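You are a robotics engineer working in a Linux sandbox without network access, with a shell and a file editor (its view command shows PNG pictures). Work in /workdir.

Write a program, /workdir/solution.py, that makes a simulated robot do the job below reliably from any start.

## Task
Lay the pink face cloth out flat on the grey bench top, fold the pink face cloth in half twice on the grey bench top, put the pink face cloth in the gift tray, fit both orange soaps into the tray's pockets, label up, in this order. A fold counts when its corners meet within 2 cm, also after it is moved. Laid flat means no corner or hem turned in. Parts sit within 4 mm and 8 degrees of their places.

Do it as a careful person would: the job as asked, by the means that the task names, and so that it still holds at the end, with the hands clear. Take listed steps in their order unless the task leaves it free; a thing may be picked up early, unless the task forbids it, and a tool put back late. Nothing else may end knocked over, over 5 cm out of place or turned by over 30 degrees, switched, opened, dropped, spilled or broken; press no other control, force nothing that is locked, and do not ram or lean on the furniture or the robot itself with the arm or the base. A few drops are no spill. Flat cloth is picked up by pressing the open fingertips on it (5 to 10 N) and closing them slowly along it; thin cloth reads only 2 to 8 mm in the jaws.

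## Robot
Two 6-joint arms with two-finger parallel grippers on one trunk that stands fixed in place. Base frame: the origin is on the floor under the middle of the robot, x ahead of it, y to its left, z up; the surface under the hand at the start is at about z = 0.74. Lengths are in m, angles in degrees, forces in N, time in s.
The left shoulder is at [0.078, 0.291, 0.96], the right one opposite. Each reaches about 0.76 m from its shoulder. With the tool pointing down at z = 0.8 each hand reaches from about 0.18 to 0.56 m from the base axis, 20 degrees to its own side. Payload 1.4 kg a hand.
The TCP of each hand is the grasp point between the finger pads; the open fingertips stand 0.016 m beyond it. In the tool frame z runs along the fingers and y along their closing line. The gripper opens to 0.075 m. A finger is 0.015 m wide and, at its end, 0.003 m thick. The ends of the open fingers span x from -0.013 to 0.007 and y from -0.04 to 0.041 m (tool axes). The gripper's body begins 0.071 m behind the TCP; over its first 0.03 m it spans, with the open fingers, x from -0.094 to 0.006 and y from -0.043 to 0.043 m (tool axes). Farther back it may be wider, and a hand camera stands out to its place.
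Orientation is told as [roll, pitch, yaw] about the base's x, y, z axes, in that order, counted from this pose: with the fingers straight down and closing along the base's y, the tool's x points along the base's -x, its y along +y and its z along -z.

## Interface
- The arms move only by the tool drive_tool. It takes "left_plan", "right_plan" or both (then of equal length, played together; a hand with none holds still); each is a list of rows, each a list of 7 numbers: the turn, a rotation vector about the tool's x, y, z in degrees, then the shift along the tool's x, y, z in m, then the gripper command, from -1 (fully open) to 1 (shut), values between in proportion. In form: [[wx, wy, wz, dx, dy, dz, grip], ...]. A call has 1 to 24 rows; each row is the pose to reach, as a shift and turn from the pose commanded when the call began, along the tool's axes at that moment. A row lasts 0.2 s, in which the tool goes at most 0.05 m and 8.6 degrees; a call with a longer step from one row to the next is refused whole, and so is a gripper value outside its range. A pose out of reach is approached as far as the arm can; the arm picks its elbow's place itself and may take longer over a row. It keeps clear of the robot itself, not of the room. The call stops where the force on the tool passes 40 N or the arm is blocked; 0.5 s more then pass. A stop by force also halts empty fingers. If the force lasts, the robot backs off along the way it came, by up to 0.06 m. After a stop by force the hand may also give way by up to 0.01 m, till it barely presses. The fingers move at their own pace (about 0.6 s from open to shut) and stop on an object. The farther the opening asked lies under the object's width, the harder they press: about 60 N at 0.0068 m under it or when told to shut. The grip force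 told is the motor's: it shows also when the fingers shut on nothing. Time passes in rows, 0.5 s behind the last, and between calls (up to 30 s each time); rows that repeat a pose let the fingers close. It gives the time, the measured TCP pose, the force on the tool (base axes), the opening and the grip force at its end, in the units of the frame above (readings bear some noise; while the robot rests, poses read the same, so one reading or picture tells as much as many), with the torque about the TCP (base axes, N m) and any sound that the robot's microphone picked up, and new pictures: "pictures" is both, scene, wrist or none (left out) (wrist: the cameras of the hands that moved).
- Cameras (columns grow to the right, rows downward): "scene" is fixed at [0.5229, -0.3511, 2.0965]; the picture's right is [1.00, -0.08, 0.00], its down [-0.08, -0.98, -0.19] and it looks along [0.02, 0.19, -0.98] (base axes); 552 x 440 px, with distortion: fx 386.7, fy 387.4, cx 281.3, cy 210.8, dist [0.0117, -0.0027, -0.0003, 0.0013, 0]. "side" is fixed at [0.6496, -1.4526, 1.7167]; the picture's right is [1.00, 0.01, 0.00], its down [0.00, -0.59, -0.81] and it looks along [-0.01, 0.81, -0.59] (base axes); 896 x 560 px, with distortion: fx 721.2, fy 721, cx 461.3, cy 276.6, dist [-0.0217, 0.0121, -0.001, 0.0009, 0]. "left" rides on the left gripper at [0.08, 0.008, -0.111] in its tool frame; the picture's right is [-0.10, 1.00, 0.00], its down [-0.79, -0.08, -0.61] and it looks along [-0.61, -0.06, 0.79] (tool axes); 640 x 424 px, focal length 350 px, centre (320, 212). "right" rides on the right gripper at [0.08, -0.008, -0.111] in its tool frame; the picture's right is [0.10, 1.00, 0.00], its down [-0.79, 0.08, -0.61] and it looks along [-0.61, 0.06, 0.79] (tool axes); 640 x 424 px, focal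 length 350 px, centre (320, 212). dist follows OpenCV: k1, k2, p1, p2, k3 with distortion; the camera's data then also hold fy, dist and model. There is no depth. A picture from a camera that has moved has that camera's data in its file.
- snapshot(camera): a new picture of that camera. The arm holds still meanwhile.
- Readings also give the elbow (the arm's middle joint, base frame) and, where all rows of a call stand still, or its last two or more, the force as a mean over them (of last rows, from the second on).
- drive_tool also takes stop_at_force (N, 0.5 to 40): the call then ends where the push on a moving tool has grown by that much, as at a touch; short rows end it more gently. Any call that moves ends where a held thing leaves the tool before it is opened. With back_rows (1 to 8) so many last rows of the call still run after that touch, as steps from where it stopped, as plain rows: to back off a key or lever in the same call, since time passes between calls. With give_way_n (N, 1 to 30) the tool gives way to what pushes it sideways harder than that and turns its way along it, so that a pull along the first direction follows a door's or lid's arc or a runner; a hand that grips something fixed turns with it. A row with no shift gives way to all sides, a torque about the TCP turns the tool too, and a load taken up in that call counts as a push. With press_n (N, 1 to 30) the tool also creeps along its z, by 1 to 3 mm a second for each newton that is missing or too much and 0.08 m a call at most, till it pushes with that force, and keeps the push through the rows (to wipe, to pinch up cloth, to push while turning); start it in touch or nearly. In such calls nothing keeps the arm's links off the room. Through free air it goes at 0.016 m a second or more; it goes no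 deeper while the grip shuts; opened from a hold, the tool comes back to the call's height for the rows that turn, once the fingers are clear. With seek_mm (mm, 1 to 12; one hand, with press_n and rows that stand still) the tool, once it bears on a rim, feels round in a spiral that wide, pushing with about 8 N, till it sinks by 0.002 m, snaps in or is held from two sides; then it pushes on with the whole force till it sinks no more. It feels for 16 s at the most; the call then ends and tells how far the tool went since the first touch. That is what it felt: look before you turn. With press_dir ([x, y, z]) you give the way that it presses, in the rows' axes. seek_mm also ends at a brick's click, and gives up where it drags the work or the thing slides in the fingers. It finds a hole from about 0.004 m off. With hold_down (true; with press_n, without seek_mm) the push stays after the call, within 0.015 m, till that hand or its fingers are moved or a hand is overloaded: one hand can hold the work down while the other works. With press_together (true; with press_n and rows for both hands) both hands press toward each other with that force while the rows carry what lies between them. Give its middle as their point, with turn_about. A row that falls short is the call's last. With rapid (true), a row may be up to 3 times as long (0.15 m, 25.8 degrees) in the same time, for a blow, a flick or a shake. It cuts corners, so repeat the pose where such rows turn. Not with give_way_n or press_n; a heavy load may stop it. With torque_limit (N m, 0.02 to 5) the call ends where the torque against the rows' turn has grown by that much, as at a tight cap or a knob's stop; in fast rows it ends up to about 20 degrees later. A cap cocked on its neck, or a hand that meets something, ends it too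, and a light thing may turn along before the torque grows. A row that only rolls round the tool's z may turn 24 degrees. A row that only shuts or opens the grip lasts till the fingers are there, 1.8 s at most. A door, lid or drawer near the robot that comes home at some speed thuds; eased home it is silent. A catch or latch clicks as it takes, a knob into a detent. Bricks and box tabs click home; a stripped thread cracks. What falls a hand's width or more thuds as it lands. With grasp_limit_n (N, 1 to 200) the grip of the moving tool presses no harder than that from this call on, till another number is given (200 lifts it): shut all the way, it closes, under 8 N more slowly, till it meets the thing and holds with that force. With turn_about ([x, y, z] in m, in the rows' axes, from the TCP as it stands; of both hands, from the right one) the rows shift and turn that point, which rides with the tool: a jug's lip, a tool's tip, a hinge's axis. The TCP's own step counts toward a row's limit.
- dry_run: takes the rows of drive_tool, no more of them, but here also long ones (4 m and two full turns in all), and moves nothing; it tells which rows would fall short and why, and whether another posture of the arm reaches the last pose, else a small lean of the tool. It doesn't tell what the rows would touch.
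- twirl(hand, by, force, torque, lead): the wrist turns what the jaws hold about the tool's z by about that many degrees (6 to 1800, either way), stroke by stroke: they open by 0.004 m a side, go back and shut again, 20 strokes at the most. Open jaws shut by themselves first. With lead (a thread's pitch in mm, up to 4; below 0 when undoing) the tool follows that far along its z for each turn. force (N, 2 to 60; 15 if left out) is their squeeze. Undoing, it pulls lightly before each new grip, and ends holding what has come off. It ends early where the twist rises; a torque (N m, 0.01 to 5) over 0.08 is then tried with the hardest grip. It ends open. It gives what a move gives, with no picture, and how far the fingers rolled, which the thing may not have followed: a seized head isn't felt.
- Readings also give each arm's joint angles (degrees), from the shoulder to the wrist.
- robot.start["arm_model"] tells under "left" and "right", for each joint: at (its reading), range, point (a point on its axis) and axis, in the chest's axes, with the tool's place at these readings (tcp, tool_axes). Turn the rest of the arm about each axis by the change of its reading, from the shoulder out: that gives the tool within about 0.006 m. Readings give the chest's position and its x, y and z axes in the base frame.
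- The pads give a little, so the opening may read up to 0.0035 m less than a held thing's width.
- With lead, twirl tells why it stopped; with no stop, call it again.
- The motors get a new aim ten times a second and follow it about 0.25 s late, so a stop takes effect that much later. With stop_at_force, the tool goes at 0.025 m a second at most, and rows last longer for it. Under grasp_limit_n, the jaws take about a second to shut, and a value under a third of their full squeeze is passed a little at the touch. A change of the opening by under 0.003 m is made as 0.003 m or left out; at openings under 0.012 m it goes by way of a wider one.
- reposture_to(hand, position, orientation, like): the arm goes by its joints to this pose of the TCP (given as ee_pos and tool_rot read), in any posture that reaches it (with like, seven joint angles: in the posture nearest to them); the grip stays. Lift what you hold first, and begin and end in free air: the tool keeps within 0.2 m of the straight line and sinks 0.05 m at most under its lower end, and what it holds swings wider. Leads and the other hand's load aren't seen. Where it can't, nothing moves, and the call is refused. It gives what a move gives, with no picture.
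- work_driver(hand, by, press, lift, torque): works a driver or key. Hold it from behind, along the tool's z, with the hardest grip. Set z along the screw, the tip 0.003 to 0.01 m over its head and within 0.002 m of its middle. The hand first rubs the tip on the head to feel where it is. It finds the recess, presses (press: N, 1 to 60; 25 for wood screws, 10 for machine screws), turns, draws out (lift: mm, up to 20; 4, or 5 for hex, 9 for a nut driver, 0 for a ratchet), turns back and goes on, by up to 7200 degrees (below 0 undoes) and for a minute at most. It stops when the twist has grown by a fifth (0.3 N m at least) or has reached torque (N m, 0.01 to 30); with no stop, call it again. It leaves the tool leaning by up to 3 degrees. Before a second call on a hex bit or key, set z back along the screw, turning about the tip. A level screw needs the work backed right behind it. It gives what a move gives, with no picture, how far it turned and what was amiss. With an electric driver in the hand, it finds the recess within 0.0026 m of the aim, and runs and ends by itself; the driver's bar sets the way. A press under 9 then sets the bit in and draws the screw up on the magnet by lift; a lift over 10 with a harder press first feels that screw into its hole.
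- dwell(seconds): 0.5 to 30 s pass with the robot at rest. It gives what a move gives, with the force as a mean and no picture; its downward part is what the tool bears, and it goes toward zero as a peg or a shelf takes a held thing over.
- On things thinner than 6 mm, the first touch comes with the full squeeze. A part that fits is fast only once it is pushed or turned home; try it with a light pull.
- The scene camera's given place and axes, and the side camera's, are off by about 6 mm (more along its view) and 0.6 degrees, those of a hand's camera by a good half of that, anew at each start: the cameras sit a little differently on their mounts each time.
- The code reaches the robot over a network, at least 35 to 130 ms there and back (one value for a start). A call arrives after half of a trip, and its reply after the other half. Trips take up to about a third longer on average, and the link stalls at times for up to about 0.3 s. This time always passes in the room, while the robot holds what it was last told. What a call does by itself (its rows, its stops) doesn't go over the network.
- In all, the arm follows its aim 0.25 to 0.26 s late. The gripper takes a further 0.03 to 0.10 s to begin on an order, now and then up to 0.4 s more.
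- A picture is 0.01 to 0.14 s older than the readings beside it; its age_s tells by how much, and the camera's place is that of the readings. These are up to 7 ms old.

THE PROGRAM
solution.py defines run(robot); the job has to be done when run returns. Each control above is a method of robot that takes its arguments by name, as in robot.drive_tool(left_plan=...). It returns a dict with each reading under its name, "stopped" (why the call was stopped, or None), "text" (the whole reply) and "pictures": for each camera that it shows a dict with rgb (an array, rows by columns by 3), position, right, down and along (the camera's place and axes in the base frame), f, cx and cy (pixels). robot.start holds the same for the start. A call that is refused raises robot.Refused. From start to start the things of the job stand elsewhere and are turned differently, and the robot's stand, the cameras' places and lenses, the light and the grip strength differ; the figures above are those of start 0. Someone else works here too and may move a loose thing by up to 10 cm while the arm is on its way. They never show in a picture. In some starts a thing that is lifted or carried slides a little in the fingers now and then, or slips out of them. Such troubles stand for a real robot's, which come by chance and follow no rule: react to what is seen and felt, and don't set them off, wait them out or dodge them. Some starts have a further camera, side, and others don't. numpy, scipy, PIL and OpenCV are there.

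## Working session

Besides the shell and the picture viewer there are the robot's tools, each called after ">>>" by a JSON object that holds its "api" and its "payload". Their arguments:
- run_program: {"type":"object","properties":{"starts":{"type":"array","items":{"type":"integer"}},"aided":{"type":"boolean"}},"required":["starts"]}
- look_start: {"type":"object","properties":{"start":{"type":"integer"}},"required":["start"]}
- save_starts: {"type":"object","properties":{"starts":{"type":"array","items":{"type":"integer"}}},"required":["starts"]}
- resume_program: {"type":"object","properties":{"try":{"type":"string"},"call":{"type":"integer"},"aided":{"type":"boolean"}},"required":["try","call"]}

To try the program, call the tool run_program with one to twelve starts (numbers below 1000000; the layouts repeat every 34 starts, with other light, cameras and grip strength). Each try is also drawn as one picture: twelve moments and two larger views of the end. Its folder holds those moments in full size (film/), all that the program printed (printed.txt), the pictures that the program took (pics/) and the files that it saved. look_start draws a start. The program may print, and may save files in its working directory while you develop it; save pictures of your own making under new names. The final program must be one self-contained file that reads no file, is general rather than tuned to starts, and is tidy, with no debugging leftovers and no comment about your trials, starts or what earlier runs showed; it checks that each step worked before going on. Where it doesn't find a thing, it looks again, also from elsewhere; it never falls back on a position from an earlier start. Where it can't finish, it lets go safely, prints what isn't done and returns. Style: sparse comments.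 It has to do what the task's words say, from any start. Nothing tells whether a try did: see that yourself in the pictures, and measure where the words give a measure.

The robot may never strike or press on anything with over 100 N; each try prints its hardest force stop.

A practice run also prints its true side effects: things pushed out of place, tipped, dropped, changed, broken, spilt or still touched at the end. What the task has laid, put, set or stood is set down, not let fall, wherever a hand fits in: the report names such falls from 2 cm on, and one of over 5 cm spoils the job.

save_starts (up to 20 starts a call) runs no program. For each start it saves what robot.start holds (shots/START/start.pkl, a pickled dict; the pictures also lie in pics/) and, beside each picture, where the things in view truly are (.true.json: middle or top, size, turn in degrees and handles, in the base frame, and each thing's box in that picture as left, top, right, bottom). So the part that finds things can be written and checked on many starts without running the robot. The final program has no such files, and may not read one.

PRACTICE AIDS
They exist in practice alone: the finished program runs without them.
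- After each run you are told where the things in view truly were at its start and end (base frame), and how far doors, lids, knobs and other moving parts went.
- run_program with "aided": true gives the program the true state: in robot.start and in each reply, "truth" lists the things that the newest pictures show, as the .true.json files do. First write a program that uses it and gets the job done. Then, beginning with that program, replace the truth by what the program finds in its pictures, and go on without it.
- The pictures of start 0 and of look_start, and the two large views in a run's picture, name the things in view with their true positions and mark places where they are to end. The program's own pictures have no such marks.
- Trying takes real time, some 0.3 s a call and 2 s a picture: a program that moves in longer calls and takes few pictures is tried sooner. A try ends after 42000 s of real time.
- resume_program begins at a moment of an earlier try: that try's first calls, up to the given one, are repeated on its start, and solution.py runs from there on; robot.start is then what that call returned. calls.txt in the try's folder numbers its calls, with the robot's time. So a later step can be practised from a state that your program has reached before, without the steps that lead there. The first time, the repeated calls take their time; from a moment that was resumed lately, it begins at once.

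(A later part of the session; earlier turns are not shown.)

```bash
cd /workdir; ls; wc -l src/*.py | tail -40; cat src/e_cloth.py
```

```text
__pycache__
al.py
an.py
an2.py
an3.py
an4.py
an5.py
an6.py
an7.py
an8.py
an9.py
bt.py
cd.py
cr.py
cs.py
cy.py
cy2.py
cy3.py
cy4.py
e1.py
e2.py
e3.py
e4.py
e5.py
e6.py
ex.py
ex2.py
f1.py
f1v.py
f2.py
f3.py
fake.py
fm.py
g1.py
g2.py
g3.py
gap.py
geo.py
h2.py
hp.py
hq.py
hv.py
j1.py
j2.py
j3.py
j4.py
j5.py
jv.py
k1.py
keys.py
kin.py
l18.py
ld.py
lib0.py
lib1.py
log.txt
lp.py
lq.py
lv.py
lv2.py
mc.py
mk.sh
mk43.py
mm.py
mont.py
mw.py
ov.py
pics
pk.py
ps.py
pv.py
q.py
q2.py
r1.py
r10.py
r11.py
r12.py
r13.py
r14.py
r15.py
r16.py
r17.py
r18.py
r19.py
r2.py
r20.py
r21.py
r22.py
r23.py
r24.py
r25.py
r26.py
r27.py
r28.py
r29.py
r3.py
r30.py
r31.py
r4.py
r5.py
r6.py
r7.py
r8.py
r9.py
runs
rv.sh
seg.sh
shots
shots.json
sm.sh
sm2.sh
so.py
so2.py
solution.py
sp1.py
src
st.sh
start0
strip.py
sv.py
t1.py
t10.py
t11.py
t12.py
t2.py
t3.py
t4.py
t5.py
t6.py
t7.py
t8.py
t885.py
t9.py
t_scene.py
t_tips.py
tl.py
tr.sh
u1.py
u2.py
u3.py
u4.py
u5.py
u6.py
u7.py
u8.py
u9.py
v
vv.py
vw.py
vw2.py
wv.py
    30 src/x16.py
     7 src/x17.py
    14 src/x18.py
    35 src/x19.py
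    50 src/x20.py
    33 src/x21.py
    39 src/x22.py
    55 src/x23.py
    22 src/x24.py
    54 src/x25.py
    67 src/x26.py
    56 src/x27.py
    20 src/x28.py
    20 src/x29.py
   105 src/x30.py
     7 src/x31.py
    10 src/x32.py
     8 src/x33.py
    63 src/x34.py
    46 src/x35.py
    15 src/x36.py
     6 src/x37.py
    14 src/x38.py
    32 src/x39.py
    49 src/x40.py
    39 src/x41.py
    63 src/x42.py
    46 src/x43.py
     3 src/x43d.py
    25 src/x44.py
    19 src/x45.py
    11 src/x46.py
    28 src/x47.py
    20 src/x48.py
    15 src/x50.py
    10 src/x51.py
    14 src/x52.py
    21 src/x9.py
   114 src/z_dev.py
  3352 total

# ---------------------------------------------------------------- the cloth

# The height of the cloth's silhouette by its layers; 3 stands for a heap.
EDGE = {1: 0.003, 2: 0.013, 3: 0.009, 4: 0.02}
BED_LEVEL = TRAY[2] + BED[2]
# The packet hangs by its open corner, so it is drawn down along its diagonal: (to the spine, to its left, up).
DESCENT = ((0.06, 0.038, 0.18), (0.06, 0.038, 0.13), (0.053, 0.035, 0.1), (0.034, 0.02, 0.069),
           (0.012, 0.007, 0.046), (0, 0, 0.032), (0, 0, 0.024))


class Spot:
    """A pinch at `at`, steered by the outline's point `mark`.

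    At an edge, one finger pins the cloth there while the other sweeps the edge `inward` against it;
    the hand leans as it closes, so that the sweeping finger stays `step` below the pinning one.
    """

    def __init__(self, at, mark, R, inward=None, step=0.0, trim=0.0):
        self.at, self.mark, self.R, self.inward, self.step, self.trim = at, mark, R, inward, step, trim

    def pads(self, pose, width):
        """The ends of the pinning and of the sweeping finger."""
        p, R = pose
        half = width / 2 * R[:, 1] * np.sign(R[:2, 1] @ self.inward)
        return tips(p, R) + half, tips(p, R) - half

    def stop(self, width, height, rock=0.0):
        """The fingertips' middle at an opening, with the lower one at a height, and the orientation."""
        if self.inward is None:
            return self.at, height, width, self.R
        lean = self.trim + math.asin(min((self.step + rock) / max(width, 0.016), 0.64))
        R = turn_of(-lean * np.r_[left_of(self.inward), 0]) @ self.R
        back = width / 2 * R[:2, 1] * np.sign(R[:2, 1] @ self.inward)
        return self.at - back, height + width / 2 * abs(R[2, 1]), width, R


def pair_of_grasps(places, options, room):
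    """The cheapest orientations for both hands that keep them apart: (cost, orientations), or None."""
    left, right = (options[h][:50] for h in HANDS)
    for cost, *turns in sorted(((a[0] + b[0], a[1], b[1]) for a in left for b in right), key=lambda p: p[0]):
        if gap_between(*[(over(places[h], 0, R), R) for h, R in zip(HANDS, turns)]) > room:
            return cost, dict(zip(HANDS, turns))
    return None


def swing_of(point, centre, to):
    """How far the cloth turns, like a trailer, when it is dragged by a point, and how much it may buckle."""
    angle = wrap(bearing(centre - point) - bearing(point - to))
    left = math.atan(math.tan(math.radians(angle / 2)) * math.exp(-norm(to - point) / 0.25))
    return 2 * math.degrees(left) - angle, max(abs(angle) - 65, 0)


def landing(tray, turn, off):
    """Where a pinch, `off` the packet's middle, ends on the tray's bed, and the way to the packet's spine."""
    trail = heading(bearing(tray[1][:, 0]) + turn)
    return points_of(tray, BED)[:2] + (off[0] - 0.002) * trail + (off[1] - 0.008) * left_of(trail), trail


def levelled(pose, pivot):
    """A pose that a hand camera saw, rid of the hand's own unknown lean about a point."""
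    Q = turn_of(np.cross(pose[1][:, 2], UP))
    return pivot + Q @ (pose[0] - pivot), Q @ pose[1]


class Cloth:
    def __init__(self, rig):
        self.rig = rig
        self.shift = {h: np.zeros(2) for h in HANDS}
        # How much too high each hand reads its height: roughly, and on top of that at the last exact pinch.
        self.lift, self.floor = dict.fromkeys(HANDS, 0.0), dict.fromkeys(HANDS, 0.0)
        self.sighted = set()
        self.tried, self.doubled = [], []
        self.tray = None
        self.near = np.array([0.31, 0.15])
        self.ahead = np.array([1.0, 0.0])
        self.spine = left_of(self.ahead)

    def place(self, x, y):
        """A point of the work area, counted from the middle of its near side."""
        return self.near + x * self.ahead + y * left_of(self.ahead)

    def look(self):
        """The cloth's outline, with the hands out of the way; also keeps the work area clear of the tray."""
        self.tray = self.rig.search(find_tray, 'the tray')
        outline = self.rig.search(find_cloth, 'the cloth')
        edge = points_of(self.tray, CUBE * TRAY)[:, 1].max()
        if edge > 0.24:
            raise Failed('the tray takes up the part of the bench that both hands reach')
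        self.near[1] = np.clip(edge + 0.2, 0.15, 0.26)
        dev_outline(outline)  #DEV
        return outline

    def sight(self, hand, points, mark, radius=0.035, search=0.04, z=0.003):
        """Update where this hand finds what an outline shows; returns the change, or None."""
        change = match_outline(self.rig.hand_view(hand), points + self.shift[hand], mark + self.shift[hand],
                               radius, search if hand in self.sighted else 0.07, z + self.lift[hand])
        log('  sight', hand, None if change is None else (change * 1000).round(), (self.shift[hand] * 1000).round(), DBG.pop('match', ''))  #DEV
        if change is not None:
            self.shift[hand] = self.shift[hand] + change
            self.sighted.add(hand)
            for other in set(HANDS) - self.sighted:
                self.shift[other] = 0.7 * self.shift[hand]
        return change

    def paths(self, ways, turns=None):
        """Poses that take the fingertips through stops (xy, height, opening, orientation), the wrists leaning apart."""
        paths = {h: [] for h in ways}
        for stops in zip(*ways.values()):
            axis = np.r_[left_of(unit(stops[0][0] - stops[-1][0])), 0]
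            for tilt in np.radians(np.arange(0, 25, 2)):
                poses = [leaning(h, stop[0] + self.shift[h], stop[1] + self.lift[h],
                                 turn_of(SIGN[h] * tilt * axis) @ (stop[3] if len(stop) > 3 else turns[h]))
                         for h, stop in zip(ways, stops)]
                if len(poses) < 2 or gap_between(*poses) > 0.028:
                    break
            for hand, pose, stop in zip(ways, poses, stops):
                paths[hand].append((*pose, stop[2] if len(stop) > 2 else None))
        return paths

    def hover(self, shape, spots, width, layers, radius=0.035):
        """Bring the open fingers over the spots as the hands' own cameras see them."""
        rig, height = self.rig, 0.014 + 0.005 * layers

        def above(z):
            return self.paths({h: [s.stop(width, z)] for h, s in spots.items()})

        high = {h: path[0][:2] for h, path in above(height + 0.055).items()}
        if not rig.travel(high, width, then=above(height + 0.022), hold=1, pictures='wrist'):
            return False
        for look in range(3):
            changes = [self.sight(h, shape, s.mark, radius, z=EDGE[layers]) for h, s in spots.items()]
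            if any(c is None for c in changes):
                self.shift, self.sighted = {h: np.zeros(2) for h in HANDS}, set()
                return False
            if look and max(map(norm, changes)) < 0.008:
                break
            if not rig.move(above(height), step=0.012, hold=1, check=True):
                return False
            rig.settle(list(spots), 0.003, 2)
            rig.stay(list(spots), pictures='wrist')
        return True

    def gauge(self, hand, shape, spot, layers):
        """Note the point of the cloth on which the inner finger has come down; returns how far it is off."""
        p, R = self.rig.pose(hand)
        pad = spot.pads((p, R), self.rig.width(hand))[0]
        level = pad[2] + min(0.007 * R[2, 0], -0.013 * R[2, 0]) - BENCH - self.lift[hand]
        self.floor[hand] = level - 0.0015 * layers
        change = self.sight(hand, shape, spot.mark, 0.022, 0.02, level + EDGE[layers] - EDGE[1])
        if change is not None and layers > 1:
            # The finger's dent bends the edges ahead, so only the nearest one is trusted.
            self.shift[hand] = self.shift[hand] - change + (change @ spot.inward) * spot.inward
        off, spot.at = pad[:2] - self.shift[hand] - spot.at, pad[:2] - self.shift[hand]
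        log(f'  gauge {hand[0]} in={off @ spot.inward * 1000:.1f} side={off @ left_of(spot.inward) * 1000:.1f} level={level * 1000:.1f}')  #DEV
        return off

    def is_level(self, hands, width):
        """Learn at what height the fingertips meet the bench; True if that is about where they were meant to."""
        errors = {}
        for hand in hands:
            p, R = self.rig.pose(hand)
            errors[hand] = tips(p, R)[2] - width / 2 * abs(R[2, 1]) - BENCH - self.lift[hand] - 0.0025
            self.lift[hand] = np.clip(self.lift[hand] + errors[hand], -0.02, 0.025)
            log('  level' if abs(errors[hand]) < 0.007 else 'NOTE level', hand, round(1000 * errors[hand], 1), round(1000 * self.lift[hand], 1))  #DEV
        return max(map(abs, errors.values())) < 0.007

    def pinch(self, shape, spots, width, layers=1, exact=False, push=6.0, level=0.0):
        """Pinch the cloth at the spots; False if it is not there or not caught."""
        rig = self.rig

        def close(hands, widths, lift=0.0, rock=0.0, **options):
            paths = self.paths({h: [s.stop(w, level + lift + 0.001, rock) for w in widths] for h, s in spots.items()})
            return rig.move({h: paths[h] for h in hands}, **options)

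        def touch(start, rock, **options):
            close(spots, [width], start + 0.003, rock, step=0.008)
            close(spots, [width], 0.0, rock, step=0.003, push=4.0, hold=2, **options)
            dev_show(rig, list(spots), 'touch')  #DEV

        def heights(finger):
            return {h: s.pads(rig.pose(h), width)[finger][2] for h, s in spots.items()}

        for tries in range(3):
            if not self.hover(shape, spots, width, layers):
                return False
            if layers == 3:
                break
            touch(0.003, 0.007 * exact)
            if tries == 2 or self.is_level(spots, width):
                break
            rig.rise(spots, 0.06)
        if exact:
            bench, clear = heights(1), 0.01 + 0.005 * layers
            for tries in range(3):
                shifts, wanted = dict(self.shift), {h: s.at for h, s in spots.items()}
                close(spots, [width], clear, -0.005, step=0.012)
                touch(0.003 * layers, -0.005, pictures='wrist')
                cloth = heights(0)
                offs = {h: self.gauge(h, shape, s, layers) for h, s in spots.items()}
                if tries == 2 or all(abs(offs[h] @ s.inward) < 0.005 and norm(offs[h]) < 0.01 for h, s in spots.items()):
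                    break
                log('NOTE again')  #DEV
                close(spots, [width], clear, -0.005, step=0.012)
                for hand, spot in spots.items():
                    spot.at, self.shift[hand] = wanted[hand], shifts[hand] - 0.8 * offs[hand]
            bias = 0.001 if layers < 4 else -0.003
            if layers == 4: bias = VAR.get('bias', bias)  #DEV
            for hand, spot in spots.items():
                spot.trim = np.clip(cloth[hand] - bench[hand] - spot.step - bias, -0.005, 0.005) / width
                log(f'  LEVEL {hand[0]} layers={layers} bench={(bench[hand] - BENCH) * 1000:.1f} step={(cloth[hand] - bench[hand]) * 1000:.1f} trim={math.degrees(spot.trim):.1f}')  #DEV
        elif layers == 3 and not close(spots, [width], step=0.008):
            return False
        # Small changes of the opening get lost, so the last one is large.
        widths = [*np.linspace(width, 0.013, math.ceil((width - 0.013) / 0.0045) + 1), 0.0012 * exact]
        if not close(spots, widths, push=push, hold=3):
            close(spots, [0], push=push, hold=2)
        dev_show(rig, list(spots), 'pinch')  #DEV
        slack = [h for h in spots if rig.squeeze(h) < 5]
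        if slack:
            close(slack, [0.008, 0], push=push, hold=3)
            dev_show(rig, slack, 'regrip')  #DEV
        return all(rig.width(h) > 0.001 for h in spots)

    def carry(self, ways, turns=None, step=0.02, **options):
        """Take the fingertips through their stops; False if the cloth is lost on the way."""
        done = self.rig.move(self.paths(ways, turns), step=step, check=True, **options)
        dev_show(self.rig, list(ways), 'carry')  #DEV
        return done and all(self.rig.width(h) > 0.0008 for h in ways)

    def let_go(self):
        """Bring whatever is held down to the bench, open and lift off."""
        rig, width = self.rig, 0.045
        paths = {}
        for hand in HANDS:
            p, R = rig.arms[hand].goal
            if tips(p, R)[2] > BENCH + 0.045 and 0.0008 < rig.width(hand) < 0.025:
                paths[hand] = [(*leaning(hand, tips(p, R)[:2], 0.04, R), None)]
        if paths:
            rig.move(paths)
        poses = {h: rig.arms[h].goal for h in HANDS if rig.arms[h].width < 0.025}
        if poses:
            rig.move({h: [(p + f * width / 2 * abs(R[2, 1]) * UP, R, f * width) for f in (0.3, 0.65, 1)]
                      for h, (p, R) in poses.items()}, hold=1)
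        rig.rise(HANDS, 0.1)

    def attempt(self, step, *details):
        """Make a step, let go whatever comes of it, and look again."""
        if NOW[0] > VAR['cap']: raise TimeoutError  #DEV
        try:
            step(*details)
        except (Failed, self.rig.robot.Refused) as why:
            print(f'A step was cut short: {why}')
            log('NOTE cut short', why)  #DEV
< truncated lines 447-701 >
....pose(hand))[:2], way, out, heights))
        log('  SPAN', [s and round(1000 * s, 1) for s in spans], 0)  #DEV
        return None if None in spans else np.array(spans)

    def lay_on(self, shape, marks, ends, turns, way, layers, stages, veer=0.0):
        """Bring held edges down on `ends` by sight, steeply so that nothing slides, and let them unroll.

        Each stage is (stops, search, trust, spans, gains). The cameras look along the hem and judge that
        distance poorly, so it counts only by a share. The crease is steered to `spans` from the far edge.
        The gains are for its place, for its slant, and for taking back what earlier stages have pulled.
        The edges `veer` to the left only on the last leg, where that no longer rolls the crease aslant.
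        """
        rig, start, side, ends, pulled = self.rig, dict(self.shift), left_of(way), dict(ends), 0.0

        def approach(*stops, **options):
            return self.carry({h: [(xy - x * way, self.floor[h] + z) for x, z in stops] for h, xy in ends.items()},
                              turns, 0.015, hold=1, **options)

        for stops, search, trust, wanted, gains in stages:
            if not approach(*stops):
                break
            if search < 0.03:
                rig.settle(list(ends), 0.002, 2)
            rig.stay(list(ends), pictures='wrist')
            before = dict(self.shift)
            for hand in ends:
                self.sight(hand, shape, marks[hand], 0.022, search, self.floor[hand] + EDGE[layers] + 0.001)
            seen = np.array([self.shift[h] - start[h] for h in ends])
            # Where the lower layer has swung round, the upper one unrolls aslant.
            swing = (seen[0] - seen[1]) @ way + 0.021 if len(seen) > 1 else 0.0
            aside = trust * np.clip(seen.mean(0) @ side + 0.22 * swing, -0.025, 0.025)
            log('  ASIDE', round(1000 * swing), (seen @ side * 1000).round(), round(1000 * aside))  #DEV
            for hand, change in zip(ends, seen):
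                self.shift[hand] = self.shift[hand] + (aside - change @ side) * side
            spans = self.spans(ends, way, layers) if wanted else None
            if spans is not None and abs(spans - wanted).max() < 0.025:
                lag, moved = spans - wanted, np.mean([self.shift[h] - before[h] for h in ends], 0) @ way
                pull = gains[0] * lag.mean() - moved - gains[2] * pulled
                slant, pulled = gains[1] * np.clip(lag[0] - lag[-1], -0.01, 0.01), pulled + pull
                ends = {h: xy + (pull + SIGN[h] * slant) * way - 0.3 * slant * side for h, xy in ends.items()}
            dev_track('lay', self, *VAR['uv'])  #DEV
        else:
            level, ends = 0.003 + 0.005 * layers, {h: xy + veer * side for h, xy in ends.items()}
            pins = {h: Spot(xy - 0.003 * way, None, tool(yaw_of(turns[h]), pitch_of(turns[h])), -way)
                    for h, xy in ends.items()}
            if approach((0.005, 0.018 + 0.008 * layers), (0, 0.004 + 0.008 * layers)):
                dev_phase(self, 'low', layers)  #DEV
                self.carry({h: [(*s.stop(0.006, self.floor[h] + level)[:2], None, s.R)] for h, s in pins.items()},
                           None, 0.008, hold=1)
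                dev_phase(self, 'pin', layers)  #DEV
                self.unroll(pins, level, 0.04 + 0.006 * layers, -0.3, 0.03 * (layers == 1))
                self.pat(pins, 0.03 * (layers - 1) * side, 0.008 * layers - 0.003)
        self.shift = start

    def first_fold(self, outline):
        """Lift the near hem till the rest has slid closer, then lay it on the far hem."""
        log('FOLD1')  #DEV
        quad, u, v = self.frame_of(outline)
        dev_order(quad); VAR['uv'] = u, v  #DEV
        spots = self.near_corners(outline)
        if not self.pinch(quad, spots, 0.048, exact=True):
            return
        slid, ends = quad - 0.115 * u, {}
        marks, turns = dict(zip(HANDS, slid[:1:-1])), {h: s.R for h, s in spots.items()}
        for hand, spot in spots.items():
            grip = spot.at - spot.mark
            short = grip @ u + 0.0039 + 0.0061 * SIGN[hand]
            # The upper layer is set off to the right, as the inner layers creep out in the second fold.
            ends[hand] = marks[hand] - short * u + (grip @ v - 0.007) * v
            log('BITE', hand, round(1000 * grip @ u), round(1000 * grip @ v), self.rig.width(hand))  #DEV
        if self.carry({h: [(s.at + 0.003 * u, 0.03), (s.at - 0.04 * u, 0.145)] for h, s in spots.items()}, turns):
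            self.lay_on(slid, marks, ends, turns, u, 1,
                        [([(0.101, 0.085), (0.091, 0.06)], 0.06, 0.4, None, None),
                         ([(0.062, 0.075), (0.04, 0.068)], 0.04, 0.9, (0.1324, 0.1363), (1.3, 0.25, 0)),
                         ([(0.04, 0.068)], 0.03, 0.95, (0.1319, 0.1343), (1.2, 0.25, 0)),
                         ([(0.022, 0.055), (0.015, 0.044)], 0.02, 0.95, (0.1269, 0.1263), (0.6, 0.5, 0)),
                         ([(0.012, 0.04)], 0.02, 0.95, (0.1264, 0.1253), (1.3, 0.25, 0.42))], -0.014)

    def drift(self, quad, u, v, R):
        """How much farther ahead the left hand finds the first crease at its right end than at its left one."""
        ahead = []
        for corner, inward in ((quad[1], v), (quad[0], -v)):
            spot = Spot(corner + 0.04 * inward + 0.035 * u, corner + 0.035 * inward, R)
            if not self.hover(quad, {'left': spot}, 0.053, 4, 0.03):
                return 0.0
            ahead.append(self.shift['left'] @ u)
        log('DRIFT', round(1000 * (ahead[0] - ahead[1]), 1))  #DEV
        return np.clip(ahead[0] - ahead[1], -0.012, 0.012)

    def second_fold(self, outline, least):
        """Lay the strip's left end on its right one, if the jaws hold a thickness of at `least` that."""
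        log('FOLD2')  #DEV
        rig, hand, bite, inset = self.rig, 'left', 0.039, 0.05
        quad, u, v = self.frame_of(outline)
        VAR['uv'] = u, v  #DEV
        left, right = unit(quad[0] - quad[3]), unit(quad[1] - quad[2])
        edge, end = quad[3] + inset * left, quad[2] + inset * right
        turns = self.steady(hand, (edge, bearing(u), 0), (end + bite * v, bearing(u), 0), least=0)
        if not turns:
            return self.slide(quad, self.place(0.09, 0))
        spot = Spot(edge - bite * v, quad[3] + 0.5 * inset * left, turns[0], -v, 0.006)
        drift = self.drift(quad, u, v, turns[0])
        if not self.pinch(quad, {hand: spot}, bite + 0.014, 2, True, push=8.0):
            return
        # The hand keeps its distance from the first crease.
        crease = unit(quad[0] - quad[1])
        end = spot.at + ((end + edge - 2 * spot.at) @ v + 0.0079) * crease + 0.55 * drift * u
        rise = [(spot.at + f * (end - spot.at), z) for f, z in ((0.3, 0.085), (0.45, 0.095))]
        if (self.carry({hand: [(spot.at - 0.004 * v, 0.025, None, spot.stop(0, 0)[3])]}) and rig.width(hand) > least
                and self.carry({hand: rise}, {hand: turns[0]}) and rig.width(hand) > least):
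            self.lay_on(quad, {hand: quad[2]}, {hand: end}, {hand: turns[1]}, -v, 2,
                        [([(0.062, 0.096)], 0.06, 0.2, None, None),
                         ([(0.042, 0.088), (0.022, 0.07)], 0.04, 0.2, (0.1336,), (0.9, 0, 0)),
                         ([(0.011, 0.053)], 0.02, 0.2, (0.1296,), (1.0, 0, 0))])
        else:
            log('NOTE thin', rig.width(hand))  #DEV
            # The lower layer is slipping out: draw the end back taut and let it settle.
            self.carry({hand: [(spot.at + 0.008 * v, 0.04, None, turns[0])]})
            self.carry({hand: [(spot.at + 0.02 * v, 0.04, 0.04), (spot.at + 0.035 * v, 0.05, 0.06)]},
                       {hand: turns[0]}, 0.008)

    # Stowing

    def slide(self, quad, to):
        """Press the open fingers on the folded cloth and shift it as a whole."""
        log('SLIDE', quad.mean(0), to)  #DEV
        at = quad.mean(0)
        for hand in sorted(HANDS, key=lambda h: norm(at - base_of(h)[:2])):
            yaw = bearing(at - base_of(hand)[:2])
            turns = self.steady(hand, (at, yaw, 0), (to, yaw, 0))
            if turns:
                break
        else:
            raise Failed('the folded cloth is out of reach')
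        turn = {hand: turns[0]}
        if (self.hover(quad, {hand: Spot(at, at, turns[0])}, 0.056, 4, 0.07)
                and self.carry({hand: [(at, 0.012)]}, turn, 0.01)
                and self.carry({hand: [(at, 0.009)]}, turn, push=5.0, hold=1)):
            self.carry({hand: [(to, 0.009)]}, turn, 0.01, push=5.0, hold=1)

    def in_tray(self, points):
        return (points - self.tray[0][:2]) @ self.tray[1][:2, :2]

    def overhang(self, points):
        """How far the points reach beyond the tray's bed."""
        return abs(self.in_tray(points) - BED[:2]).max() - HALF_BED

    def stow_plan(self, at, inward, off):
        """How best to pinch the packet at a place and land it: (orientation, turn in the tray), or None."""
        hand, plans, yaw = 'right', [], bearing(inward) - 90
        poses = (at - 0.025 * inward, yaw, 8), (at, yaw, 40)
        for turn in (0, 90, 180, 270):
            end, trail = landing(self.tray, turn, off)
            azimuth, final = bearing(end - base_of(hand)[:2]), bearing(trail) - 90
            if abs(wrap(final - azimuth)) < 100:
                both = self.steady(hand, *poses, (end, final, 35), (end + 0.06 * trail, final, 40),
                                   (end - 0.025 * trail, final, 10), least=-4)
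                turns = both or self.steady(hand, *poses, least=-4)
                if turns:
                    pitch = pitch_of(turns[0])
                    plans.append((abs(pitch) + 50 * (not both) + 0.1 * abs(wrap(final - yaw)), tool(yaw, pitch), turn))
        log('  plans', [(round(c), round(pitch_of(R)), t) for c, R, t in plans])  #DEV
        return min(plans, key=lambda p: p[0])[1:] if plans else None

    def stow(self, outline, least):
        """Scoop the packet up beside its open corner and draw it down into the tray."""
        log('STOW')  #DEV
        rig, hand, bite = self.rig, 'right', 0.054
        quad, u, v = self.frame_of(outline, self.spine)
        at, axes = quad[1] + 0.02 * unit(quad[0] - quad[1]) + bite * u, np.array([u, v])
        plan = self.stow_plan(at, u, axes @ (at - quad.mean(0)))
        if not plan:
            return self.slide(quad, self.place(0.06, -0.07))
        R, turn = plan
        spot = Spot(at, quad[1] + 0.02 * v, R, u, 0.012)

        def goal(tray):
            end, trail = landing(tray, turn, axes @ (spot.at - quad.mean(0)))
            return Spot(end, None, rz(math.radians(bearing(trail) - bearing(u))) @ R, trail, 0.008, spot.trim)

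        def down(*stops, **options):
            return self.carry({hand: [(end.at + x * end.inward + y * left_of(end.inward),
                                       self.floor[hand] + BED_LEVEL + z, None,
                                       end.stop(0, 0, 0.004 * (z > 0.03))[3]) for x, y, z in stops]}, **options)

        # The tray is sighted by the hand that is to land the packet, while its view is still free.
        end = goal(self.tray)
        above = self.paths({hand: [((end.at + points_of(self.tray, BED)[:2]) / 2, 0.13)]}, {hand: end.R})
        rig.travel({hand: above[hand][0][:2]}, 0.06, hold=1, pictures='wrist')
        shift = np.r_[self.shift[hand], 0]
        seen = sight_tray(rig.hand_view(hand), (self.tray[0] + shift, self.tray[1]), 0.8)
        seen = seen and levelled(seen, tips(*rig.pose(hand)))
        log('  tray', None if seen is None else (seen[0] - self.tray[0] - shift) * 1000, DBG); DBG.clear()  #DEV
        if not self.pinch(quad, {hand: spot}, bite + 0.018, 4, True, 8.0):
            return
        rig.stay([hand], pictures='wrist'); dev_state('held', u, v)  #DEV
        if rig.width(hand) < least:
            log('NOTE thin', rig.width(hand))  #DEV
            return self.unroll({hand: spot}, 0.013, bite + 0.012)
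        end = goal(self.tray if seen is None else (seen[0] - np.r_[self.shift[hand], 0], seen[1]))
        if not (self.carry({hand: [(spot.at + x * u, z) for x, z in ((0.005, 0.045), (0.025, 0.095), (0.03, 0.18))]},
                           {hand: spot.stop(0, 0)[3]})
                and down(DESCENT[0], step=0.025, hold=1)):
            return
        now = follow_tray(rig.fixed_view(), self.tray)
        log('  tray now', None if now is None else (now[0] - self.tray[0]) * 1000, DBG); DBG.clear()  #DEV
        if now is not None:
            log('NOTE tray moved', now[0] - self.tray[0])  #DEV
            end = goal(now)
            down(DESCENT[0], step=0.025, hold=1)
        if VAR.get('watch'): return VAR['watch'](self, down, end, bite)  #DEV
        if down(*DESCENT[1:-2], step=0.012) and down(*DESCENT[-2:], step=0.01, hold=1):
            self.spine = end.inward
            rig.stay([hand], pictures='wrist'); dev_state('down', self.spine, left_of(self.spine))  #DEV
            # A hand that lags too high would leave the lowest layer buckled.
            lag = np.clip(rig.pose(hand)[0][2] - rig.arms[hand].goal[0][2] - 0.003, 0, 0.008)
            self.unroll({hand: end}, 0.015 + BED_LEVEL - lag, bite + 0.012)
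            rig.stay([hand], pictures='wrist')  #DEV
            VAR['landed'] = end, self.tray if seen is None else (seen[0] - np.r_[self.shift[hand], 0], seen[1])  #DEV

    # The whole

    def fold(self, outline):
        """Fold the flat cloth twice."""
        outline = self.attempt(self.first_fold, outline)
        dev_state('fold1', *VAR['uv'])  #DEV
        for least in (0.0049, 0.0049, 0.0049, 0.003, 0.003):
            if not outline.is_folded(1, 0.5):
                break
            self.spine = left_of(self.frame_of(outline)[1])
            outline = self.attempt(self.second_fold, outline, least)
            dev_state('fold2', self.spine, left_of(self.spine))  #DEV
        return outline

    def put_in(self, outline):
        """Stow the packet as long as it lies folded on the bench."""
        for least in (0.007, 0.007, 0.007, 0.005, 0.005):
            if not outline.is_folded(0.5, 0.5) or self.touches_tray(outline):
                break
            outline = self.attempt(self.stow, outline, least)
            dev_state('stow', self.spine, left_of(self.spine)); dev_tray(self, outline)  #DEV
        return outline

    def touches_tray(self, outline):
        return (abs(self.in_tray(outline.points)) < TRAY[:2] - 0.004).all(1).any()

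    def finish(self):
        """Spread, fold and stow the cloth, beginning anew whenever it comes undone."""
        outline = self.look()
        for rounds in range(8):
            outline = self.spread(outline, rounds and outline.area < 0.56 * CLOTH ** 2)
            outline = self.put_in(self.fold(outline))
            if outline.is_folded(0.5, 0.5) and self.overhang(outline.points) < 0.012:
                return
        raise Failed('the cloth does not lie folded in the tray')
```

```bash
cd /workdir; cat src/f_soap.py src/g_run.py
```

```text
# ---------------------------------------------------------------- the soaps

def seat_of(tray, pocket, flip=0, lift=0.0):
    """The pose of a soap in a pocket, or `lift` above that."""
    return carried(tray, (POCKETS[pocket] + UP * (SOAP[2] - POCKET_DEPTH + lift), rz(math.radians(90 + flip))))


def hand_for(soap, held):
    """The hand's pose that puts a soap, `held` so in its frame, at a pose."""
    R = soap[1] @ held[1].T
    return soap[0] - R @ held[0], R


def misfit(soap, tray, pocket):
    """How a soap lies off its seat: the shift in the tray's axes, the yaw and the tilt."""
    p, R = within(seat_of(tray, pocket), soap)
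    return p, wrap(bearing(R[:, 0]), 180), math.degrees(math.acos(min(R[2, 2], 1)))


class Soaps:
    def __init__(self, rig):
        self.rig = rig
        self.seated = set()

    def is_placed(self, soap, tray):
        return any(norm(misfit(soap, tray, k)[0][:2]) < 0.04 for k in self.seated)

    def survey(self):
        tray = self.rig.search(find_tray, 'the tray')
        soaps = self.rig.search(lambda view: [s for s in find_soaps(view) if not self.is_placed(s, tray)], 'a soap')
        log('SURVEY', NOW[0], tray[0], round(bearing(tray[1][:, 0])), [s[0] for s in soaps], DBG); DBG.clear()  #DEV
        return tray, soaps

    def plan(self, soap, tray):
        """Hand, hold, pocket and flip with which the hand reaches both the soap and its seat."""
        def strain(hand, p, R):
            out = np.r_[unit(p[:2] - base_of(hand)[:2]), 0]
            if not reaches(hand, p, R):
                return math.inf
            return 5 * sum(not reaches(hand, p + k * out + z * UP, R)
                           for k, z in ((-0.01, -0.01), (-0.025, 0), (0.015, 0.02), (0.03, 0.04)))

        plans = []
        for hand, yaw, pitch in itertools.product(HANDS, (90, -90, 0, 180), range(-36, 41, 4)):
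            R = tool(yaw, pitch)
            held = within((-TIP * R[:, 2] + 0.009 * abs(R[2, 0]) * UP, R), (np.zeros(3), np.eye(3)))
            cost = 0.6 * abs(pitch) + 6 * (yaw % 180 == 0) + strain(hand, *hand_for(soap, held))
            for pocket, flip in itertools.product({0, 1} - self.seated, (0, 180)) if cost < math.inf else ():
                plans.append((cost + strain(hand, *hand_for(seat_of(tray, pocket, flip), held)),
                              hand, held, pocket, flip))
        plans = [p for p in plans if p[0] < math.inf]
        return min(plans, key=lambda p: p[0])[1:] if plans else None

    def reach(self, hand, soap, held, lift=0.0):
        p, R = hand_for(soap, held)
        end = tips(p, R)
        return leaning(hand, end[:2], end[2] - BENCH + lift, R)

    def bring(self, hand, pose, step=0.012, within=0.001):
        """Go to a pose with care and take a picture there."""
        done = self.rig.move({hand: [(*pose, None)]}, step=step, hold=1)
        self.rig.settle([hand], within, 3)
        self.rig.stay([hand], pictures='wrist')
        dev_show(self.rig, hand, 'bring')  #DEV
        return done

    def look_for(self, hand, soap, tray):
        """The soap nearest to where one is expected, as the hand's camera sees it, or None."""
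        view, xy = self.rig.hand_view(hand), soap[0][:2]
        rough = sorted(find_soaps(view, xy - 0.17, xy + 0.17, soap[0][2]), key=lambda s: norm(s[0] - soap[0]))
        for guess in rough + [soap]:
            found = sight_soap(view, guess)
            log('  soap', guess[0], DBG, None if found is None else dev_pose(found)); DBG.clear()  #DEV
            if found is not None and not self.is_placed(found, tray):
                flip = 180 * (found[1][:, 0] @ soap[1][:, 0] < 0)
                return found[0], found[1] @ rz(math.radians(flip))
        return None

    def take(self, hand, soap, held, tray):
        """Grip a soap and lift it; returns how it then lies in the hand and where it lay, or None."""
        rig = self.rig
        size = 2 * abs(held[1][1]) @ SOAP
        rig.travel({hand: self.reach(hand, soap, held, 0.11)}, size + 0.018,
                   then={hand: [(*self.reach(hand, soap, held, 0.075), None)]}, hold=1, pictures='wrist')
        for look in range(4):
            seen = self.look_for(hand, soap, tray)
            if seen is None:
                return None
            soap, moved = seen, norm(seen[0] - soap[0])
            if look and moved < 0.008:
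                break
            self.bring(hand, self.reach(hand, soap, held, 0.06 if moved > 0.06 else 0.026), 0.02, 0.002)
        self.bring(hand, self.reach(hand, soap, held), 0.008, 0.002)
        log('  at soap', dev_pose(within(rig.pose(hand), sight_soap(rig.hand_view(hand), soap) or soap)), 'want', dev_pose(held), DBG); DBG.clear()  #DEV
        rig.grip([hand], 0.0, hold=3, grasp_limit_n=20)
        dev_show(rig, hand, 'grip')  #DEV
        if abs(rig.width(hand) - size) > 0.006:
            return None
        rig.move({hand: [(*self.reach(hand, soap, held, 0.056), None)]}, step=0.014, hold=1, pictures='wrist')
        held = self.in_hand(hand, rig.hand_view(hand), held)
        return held and (held, soap)

    def in_hand(self, hand, view, held):
        """How the soap now lies in the hand; None if it is gone."""
        if self.rig.width(hand) < 0.03:
            return None
        pose = self.rig.pose(hand)
        seen = sight_soap(view, carried(pose, held), 0.005)
        log('  held', None if seen is None else dev_pose(within(pose, seen)), DBG); DBG.clear()  #DEV
        return held if seen is None else within(pose, seen)

    def take_stock(self, hand, held, tray, sunk):
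        """How the soap lies in the hand and where the tray is, by the last picture; None if either is lost."""
        view = self.rig.hand_view(hand)
        seen = self.in_hand(hand, view, held)
        if seen is None:
            return None
        # Down in the tray, the soap's edges are easily mixed up with the wood's.
        held = held if sunk else seen
        view.hide(points_of(carried(self.rig.pose(hand), held), CUBE * (SOAP + 0.001)))
        tray = sight_tray(view, tray)
        log('  tray', None if tray is None else dev_pose(tray), DBG); DBG.clear()  #DEV
        return tray and (held, tray)

    def set_in(self, hand, held, tray, pocket, flip):
        """Steer the held soap over the pocket by sight and circle it in; returns the tray's pose, or None."""
        rig = self.rig

        def at(xy, height):
            p, R = seat_of(tray, pocket, flip, POCKET_DEPTH + height)
            return self.reach(hand, (p + np.r_[xy, 0], R), held)

        if not rig.travel({hand: at((0, 0), 0.037)}, hold=1, pictures='wrist'):
            return None
        looks, pushes, pushed = 0, 0, False
        while pushes < 6 and looks < 8:
            stock = self.take_stock(hand, held, tray, pushed)
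            if stock is None:
                return None
            held, tray = stock
            soap = carried(rig.pose(hand), held)
            off, yaw, tilt = misfit(soap, tray, pocket)
            log(f'  MISFIT {off * 1000} {yaw:.1f} {tilt:.1f} | {dev_misfit()}')  #DEV
            bias = 0.002 * bool(pushes) * heading(120 * pushes)
            looks += 1
            if pushed and off[2] < POCKET_DEPTH - 0.0028 and abs(off[:2]).max() < 0.0035:
                rig.grip([hand], rig.width(hand) + 0.009, hold=2)
                rig.move({hand: [(*self.reach(hand, soap, held, 0.035), None)]}, step=0.01, hold=1, pictures='wrist')
                return tray
            if pushed:
                rig.move({hand: [(*at(bias, 0.012), None)]}, step=0.01)
                looks, pushes, pushed = 0, pushes + 1, False
            elif (off[2] < POCKET_DEPTH + 0.01 and abs(yaw) < 2 + 0.5 * looks
                  and norm(soap[0][:2] - seat_of(tray, pocket)[0][:2] - bias) < 0.001 + 0.0004 * looks):
                radii = np.array([0, 2, 3, 4, 4, 5, 5, 6, 6, 7, 7, 7, 6, 5, 4, 2, 0]) / 1000
                rig.move({hand: [(*at(bias + r * heading(51 * k), -0.003 - 0.0005 * k), None)
                                 for k, r in enumerate(radii)]}, step=0.007, hold=1, pictures='wrist')
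                dev_show(rig, hand, 'lower')  #DEV
                looks, pushed = 0, True
                continue
            self.bring(hand, at(bias, 0.02 if norm(off[:2]) > 0.015 else 0.006))
        return None

    def put_back(self, hand, held, soap):
        rig = self.rig
        rig.rise([hand], 0.09)
        rig.travel({hand: self.reach(hand, soap, held, 0.05)})
        rig.move({hand: [(*self.reach(hand, soap, held, -0.002), None)]}, step=0.01, hold=1)
        rig.grip([hand], rig.width(hand) + 0.015, hold=2)

    def is_seated(self, hand, tray, pocket):
        view = self.rig.hand_view(hand)
        soap, tray = sight_soap(view, seat_of(tray, pocket), 0.004, True), sight_tray(view, tray)
        if soap is None or tray is None:
            log('  SEATED?', DBG); DBG.clear()  #DEV
            return False
        off, yaw, tilt = misfit(soap, tray, pocket)
        log(f'  SEATED {off * 1000} {yaw:.1f} {tilt:.1f} | {dev_misfit()}', DBG); DBG.clear()  #DEV
        return abs(off[:2]).max() < 0.004 and off[2] < 0.0025 and abs(yaw) < 6 and tilt < 10

    def move_one(self, soap, tray, hand, held, pocket, flip):
        log('PLAN', hand, dev_pose(held), pocket, flip)  #DEV
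        taken = self.take(hand, soap, held, tray)
        if taken:
            tray = self.set_in(hand, taken[0], tray, pocket, flip)
            if tray and self.is_seated(hand, tray, pocket):
                self.seated.add(pocket)
            elif self.rig.width(hand) > 0.03 and self.rig.squeeze(hand) > 3:
                self.put_back(hand, *taken)

    def fill(self):
        for _ in range(8):
            tray, soaps = self.survey()
            for soap in soaps:
                plan = self.plan(soap, tray)
                if plan:
                    self.move_one(soap, tray, *plan)
                    break
            if len(self.seated) == 2:
                return
        raise Failed(f'{2 - len(self.seated)} of the soaps not seated')


def run(robot):
    rig = Rig(robot)
    cloth, soaps = Cloth(rig), Soaps(rig)
    left = ['folding the cloth and putting it in the tray', 'fitting the soaps']
    try:
        for step in (cloth.finish, soaps.fill):
            step()
            left.pop(0)
    except (Failed, robot.Refused) as why:
        print(f'Not done: {" and ".join(left)} ({why}).')
    try:
        cloth.let_go()
        rig.park()
    except (Failed, robot.Refused) as why:
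        print(f'The hands could not be parked ({why}).')
```

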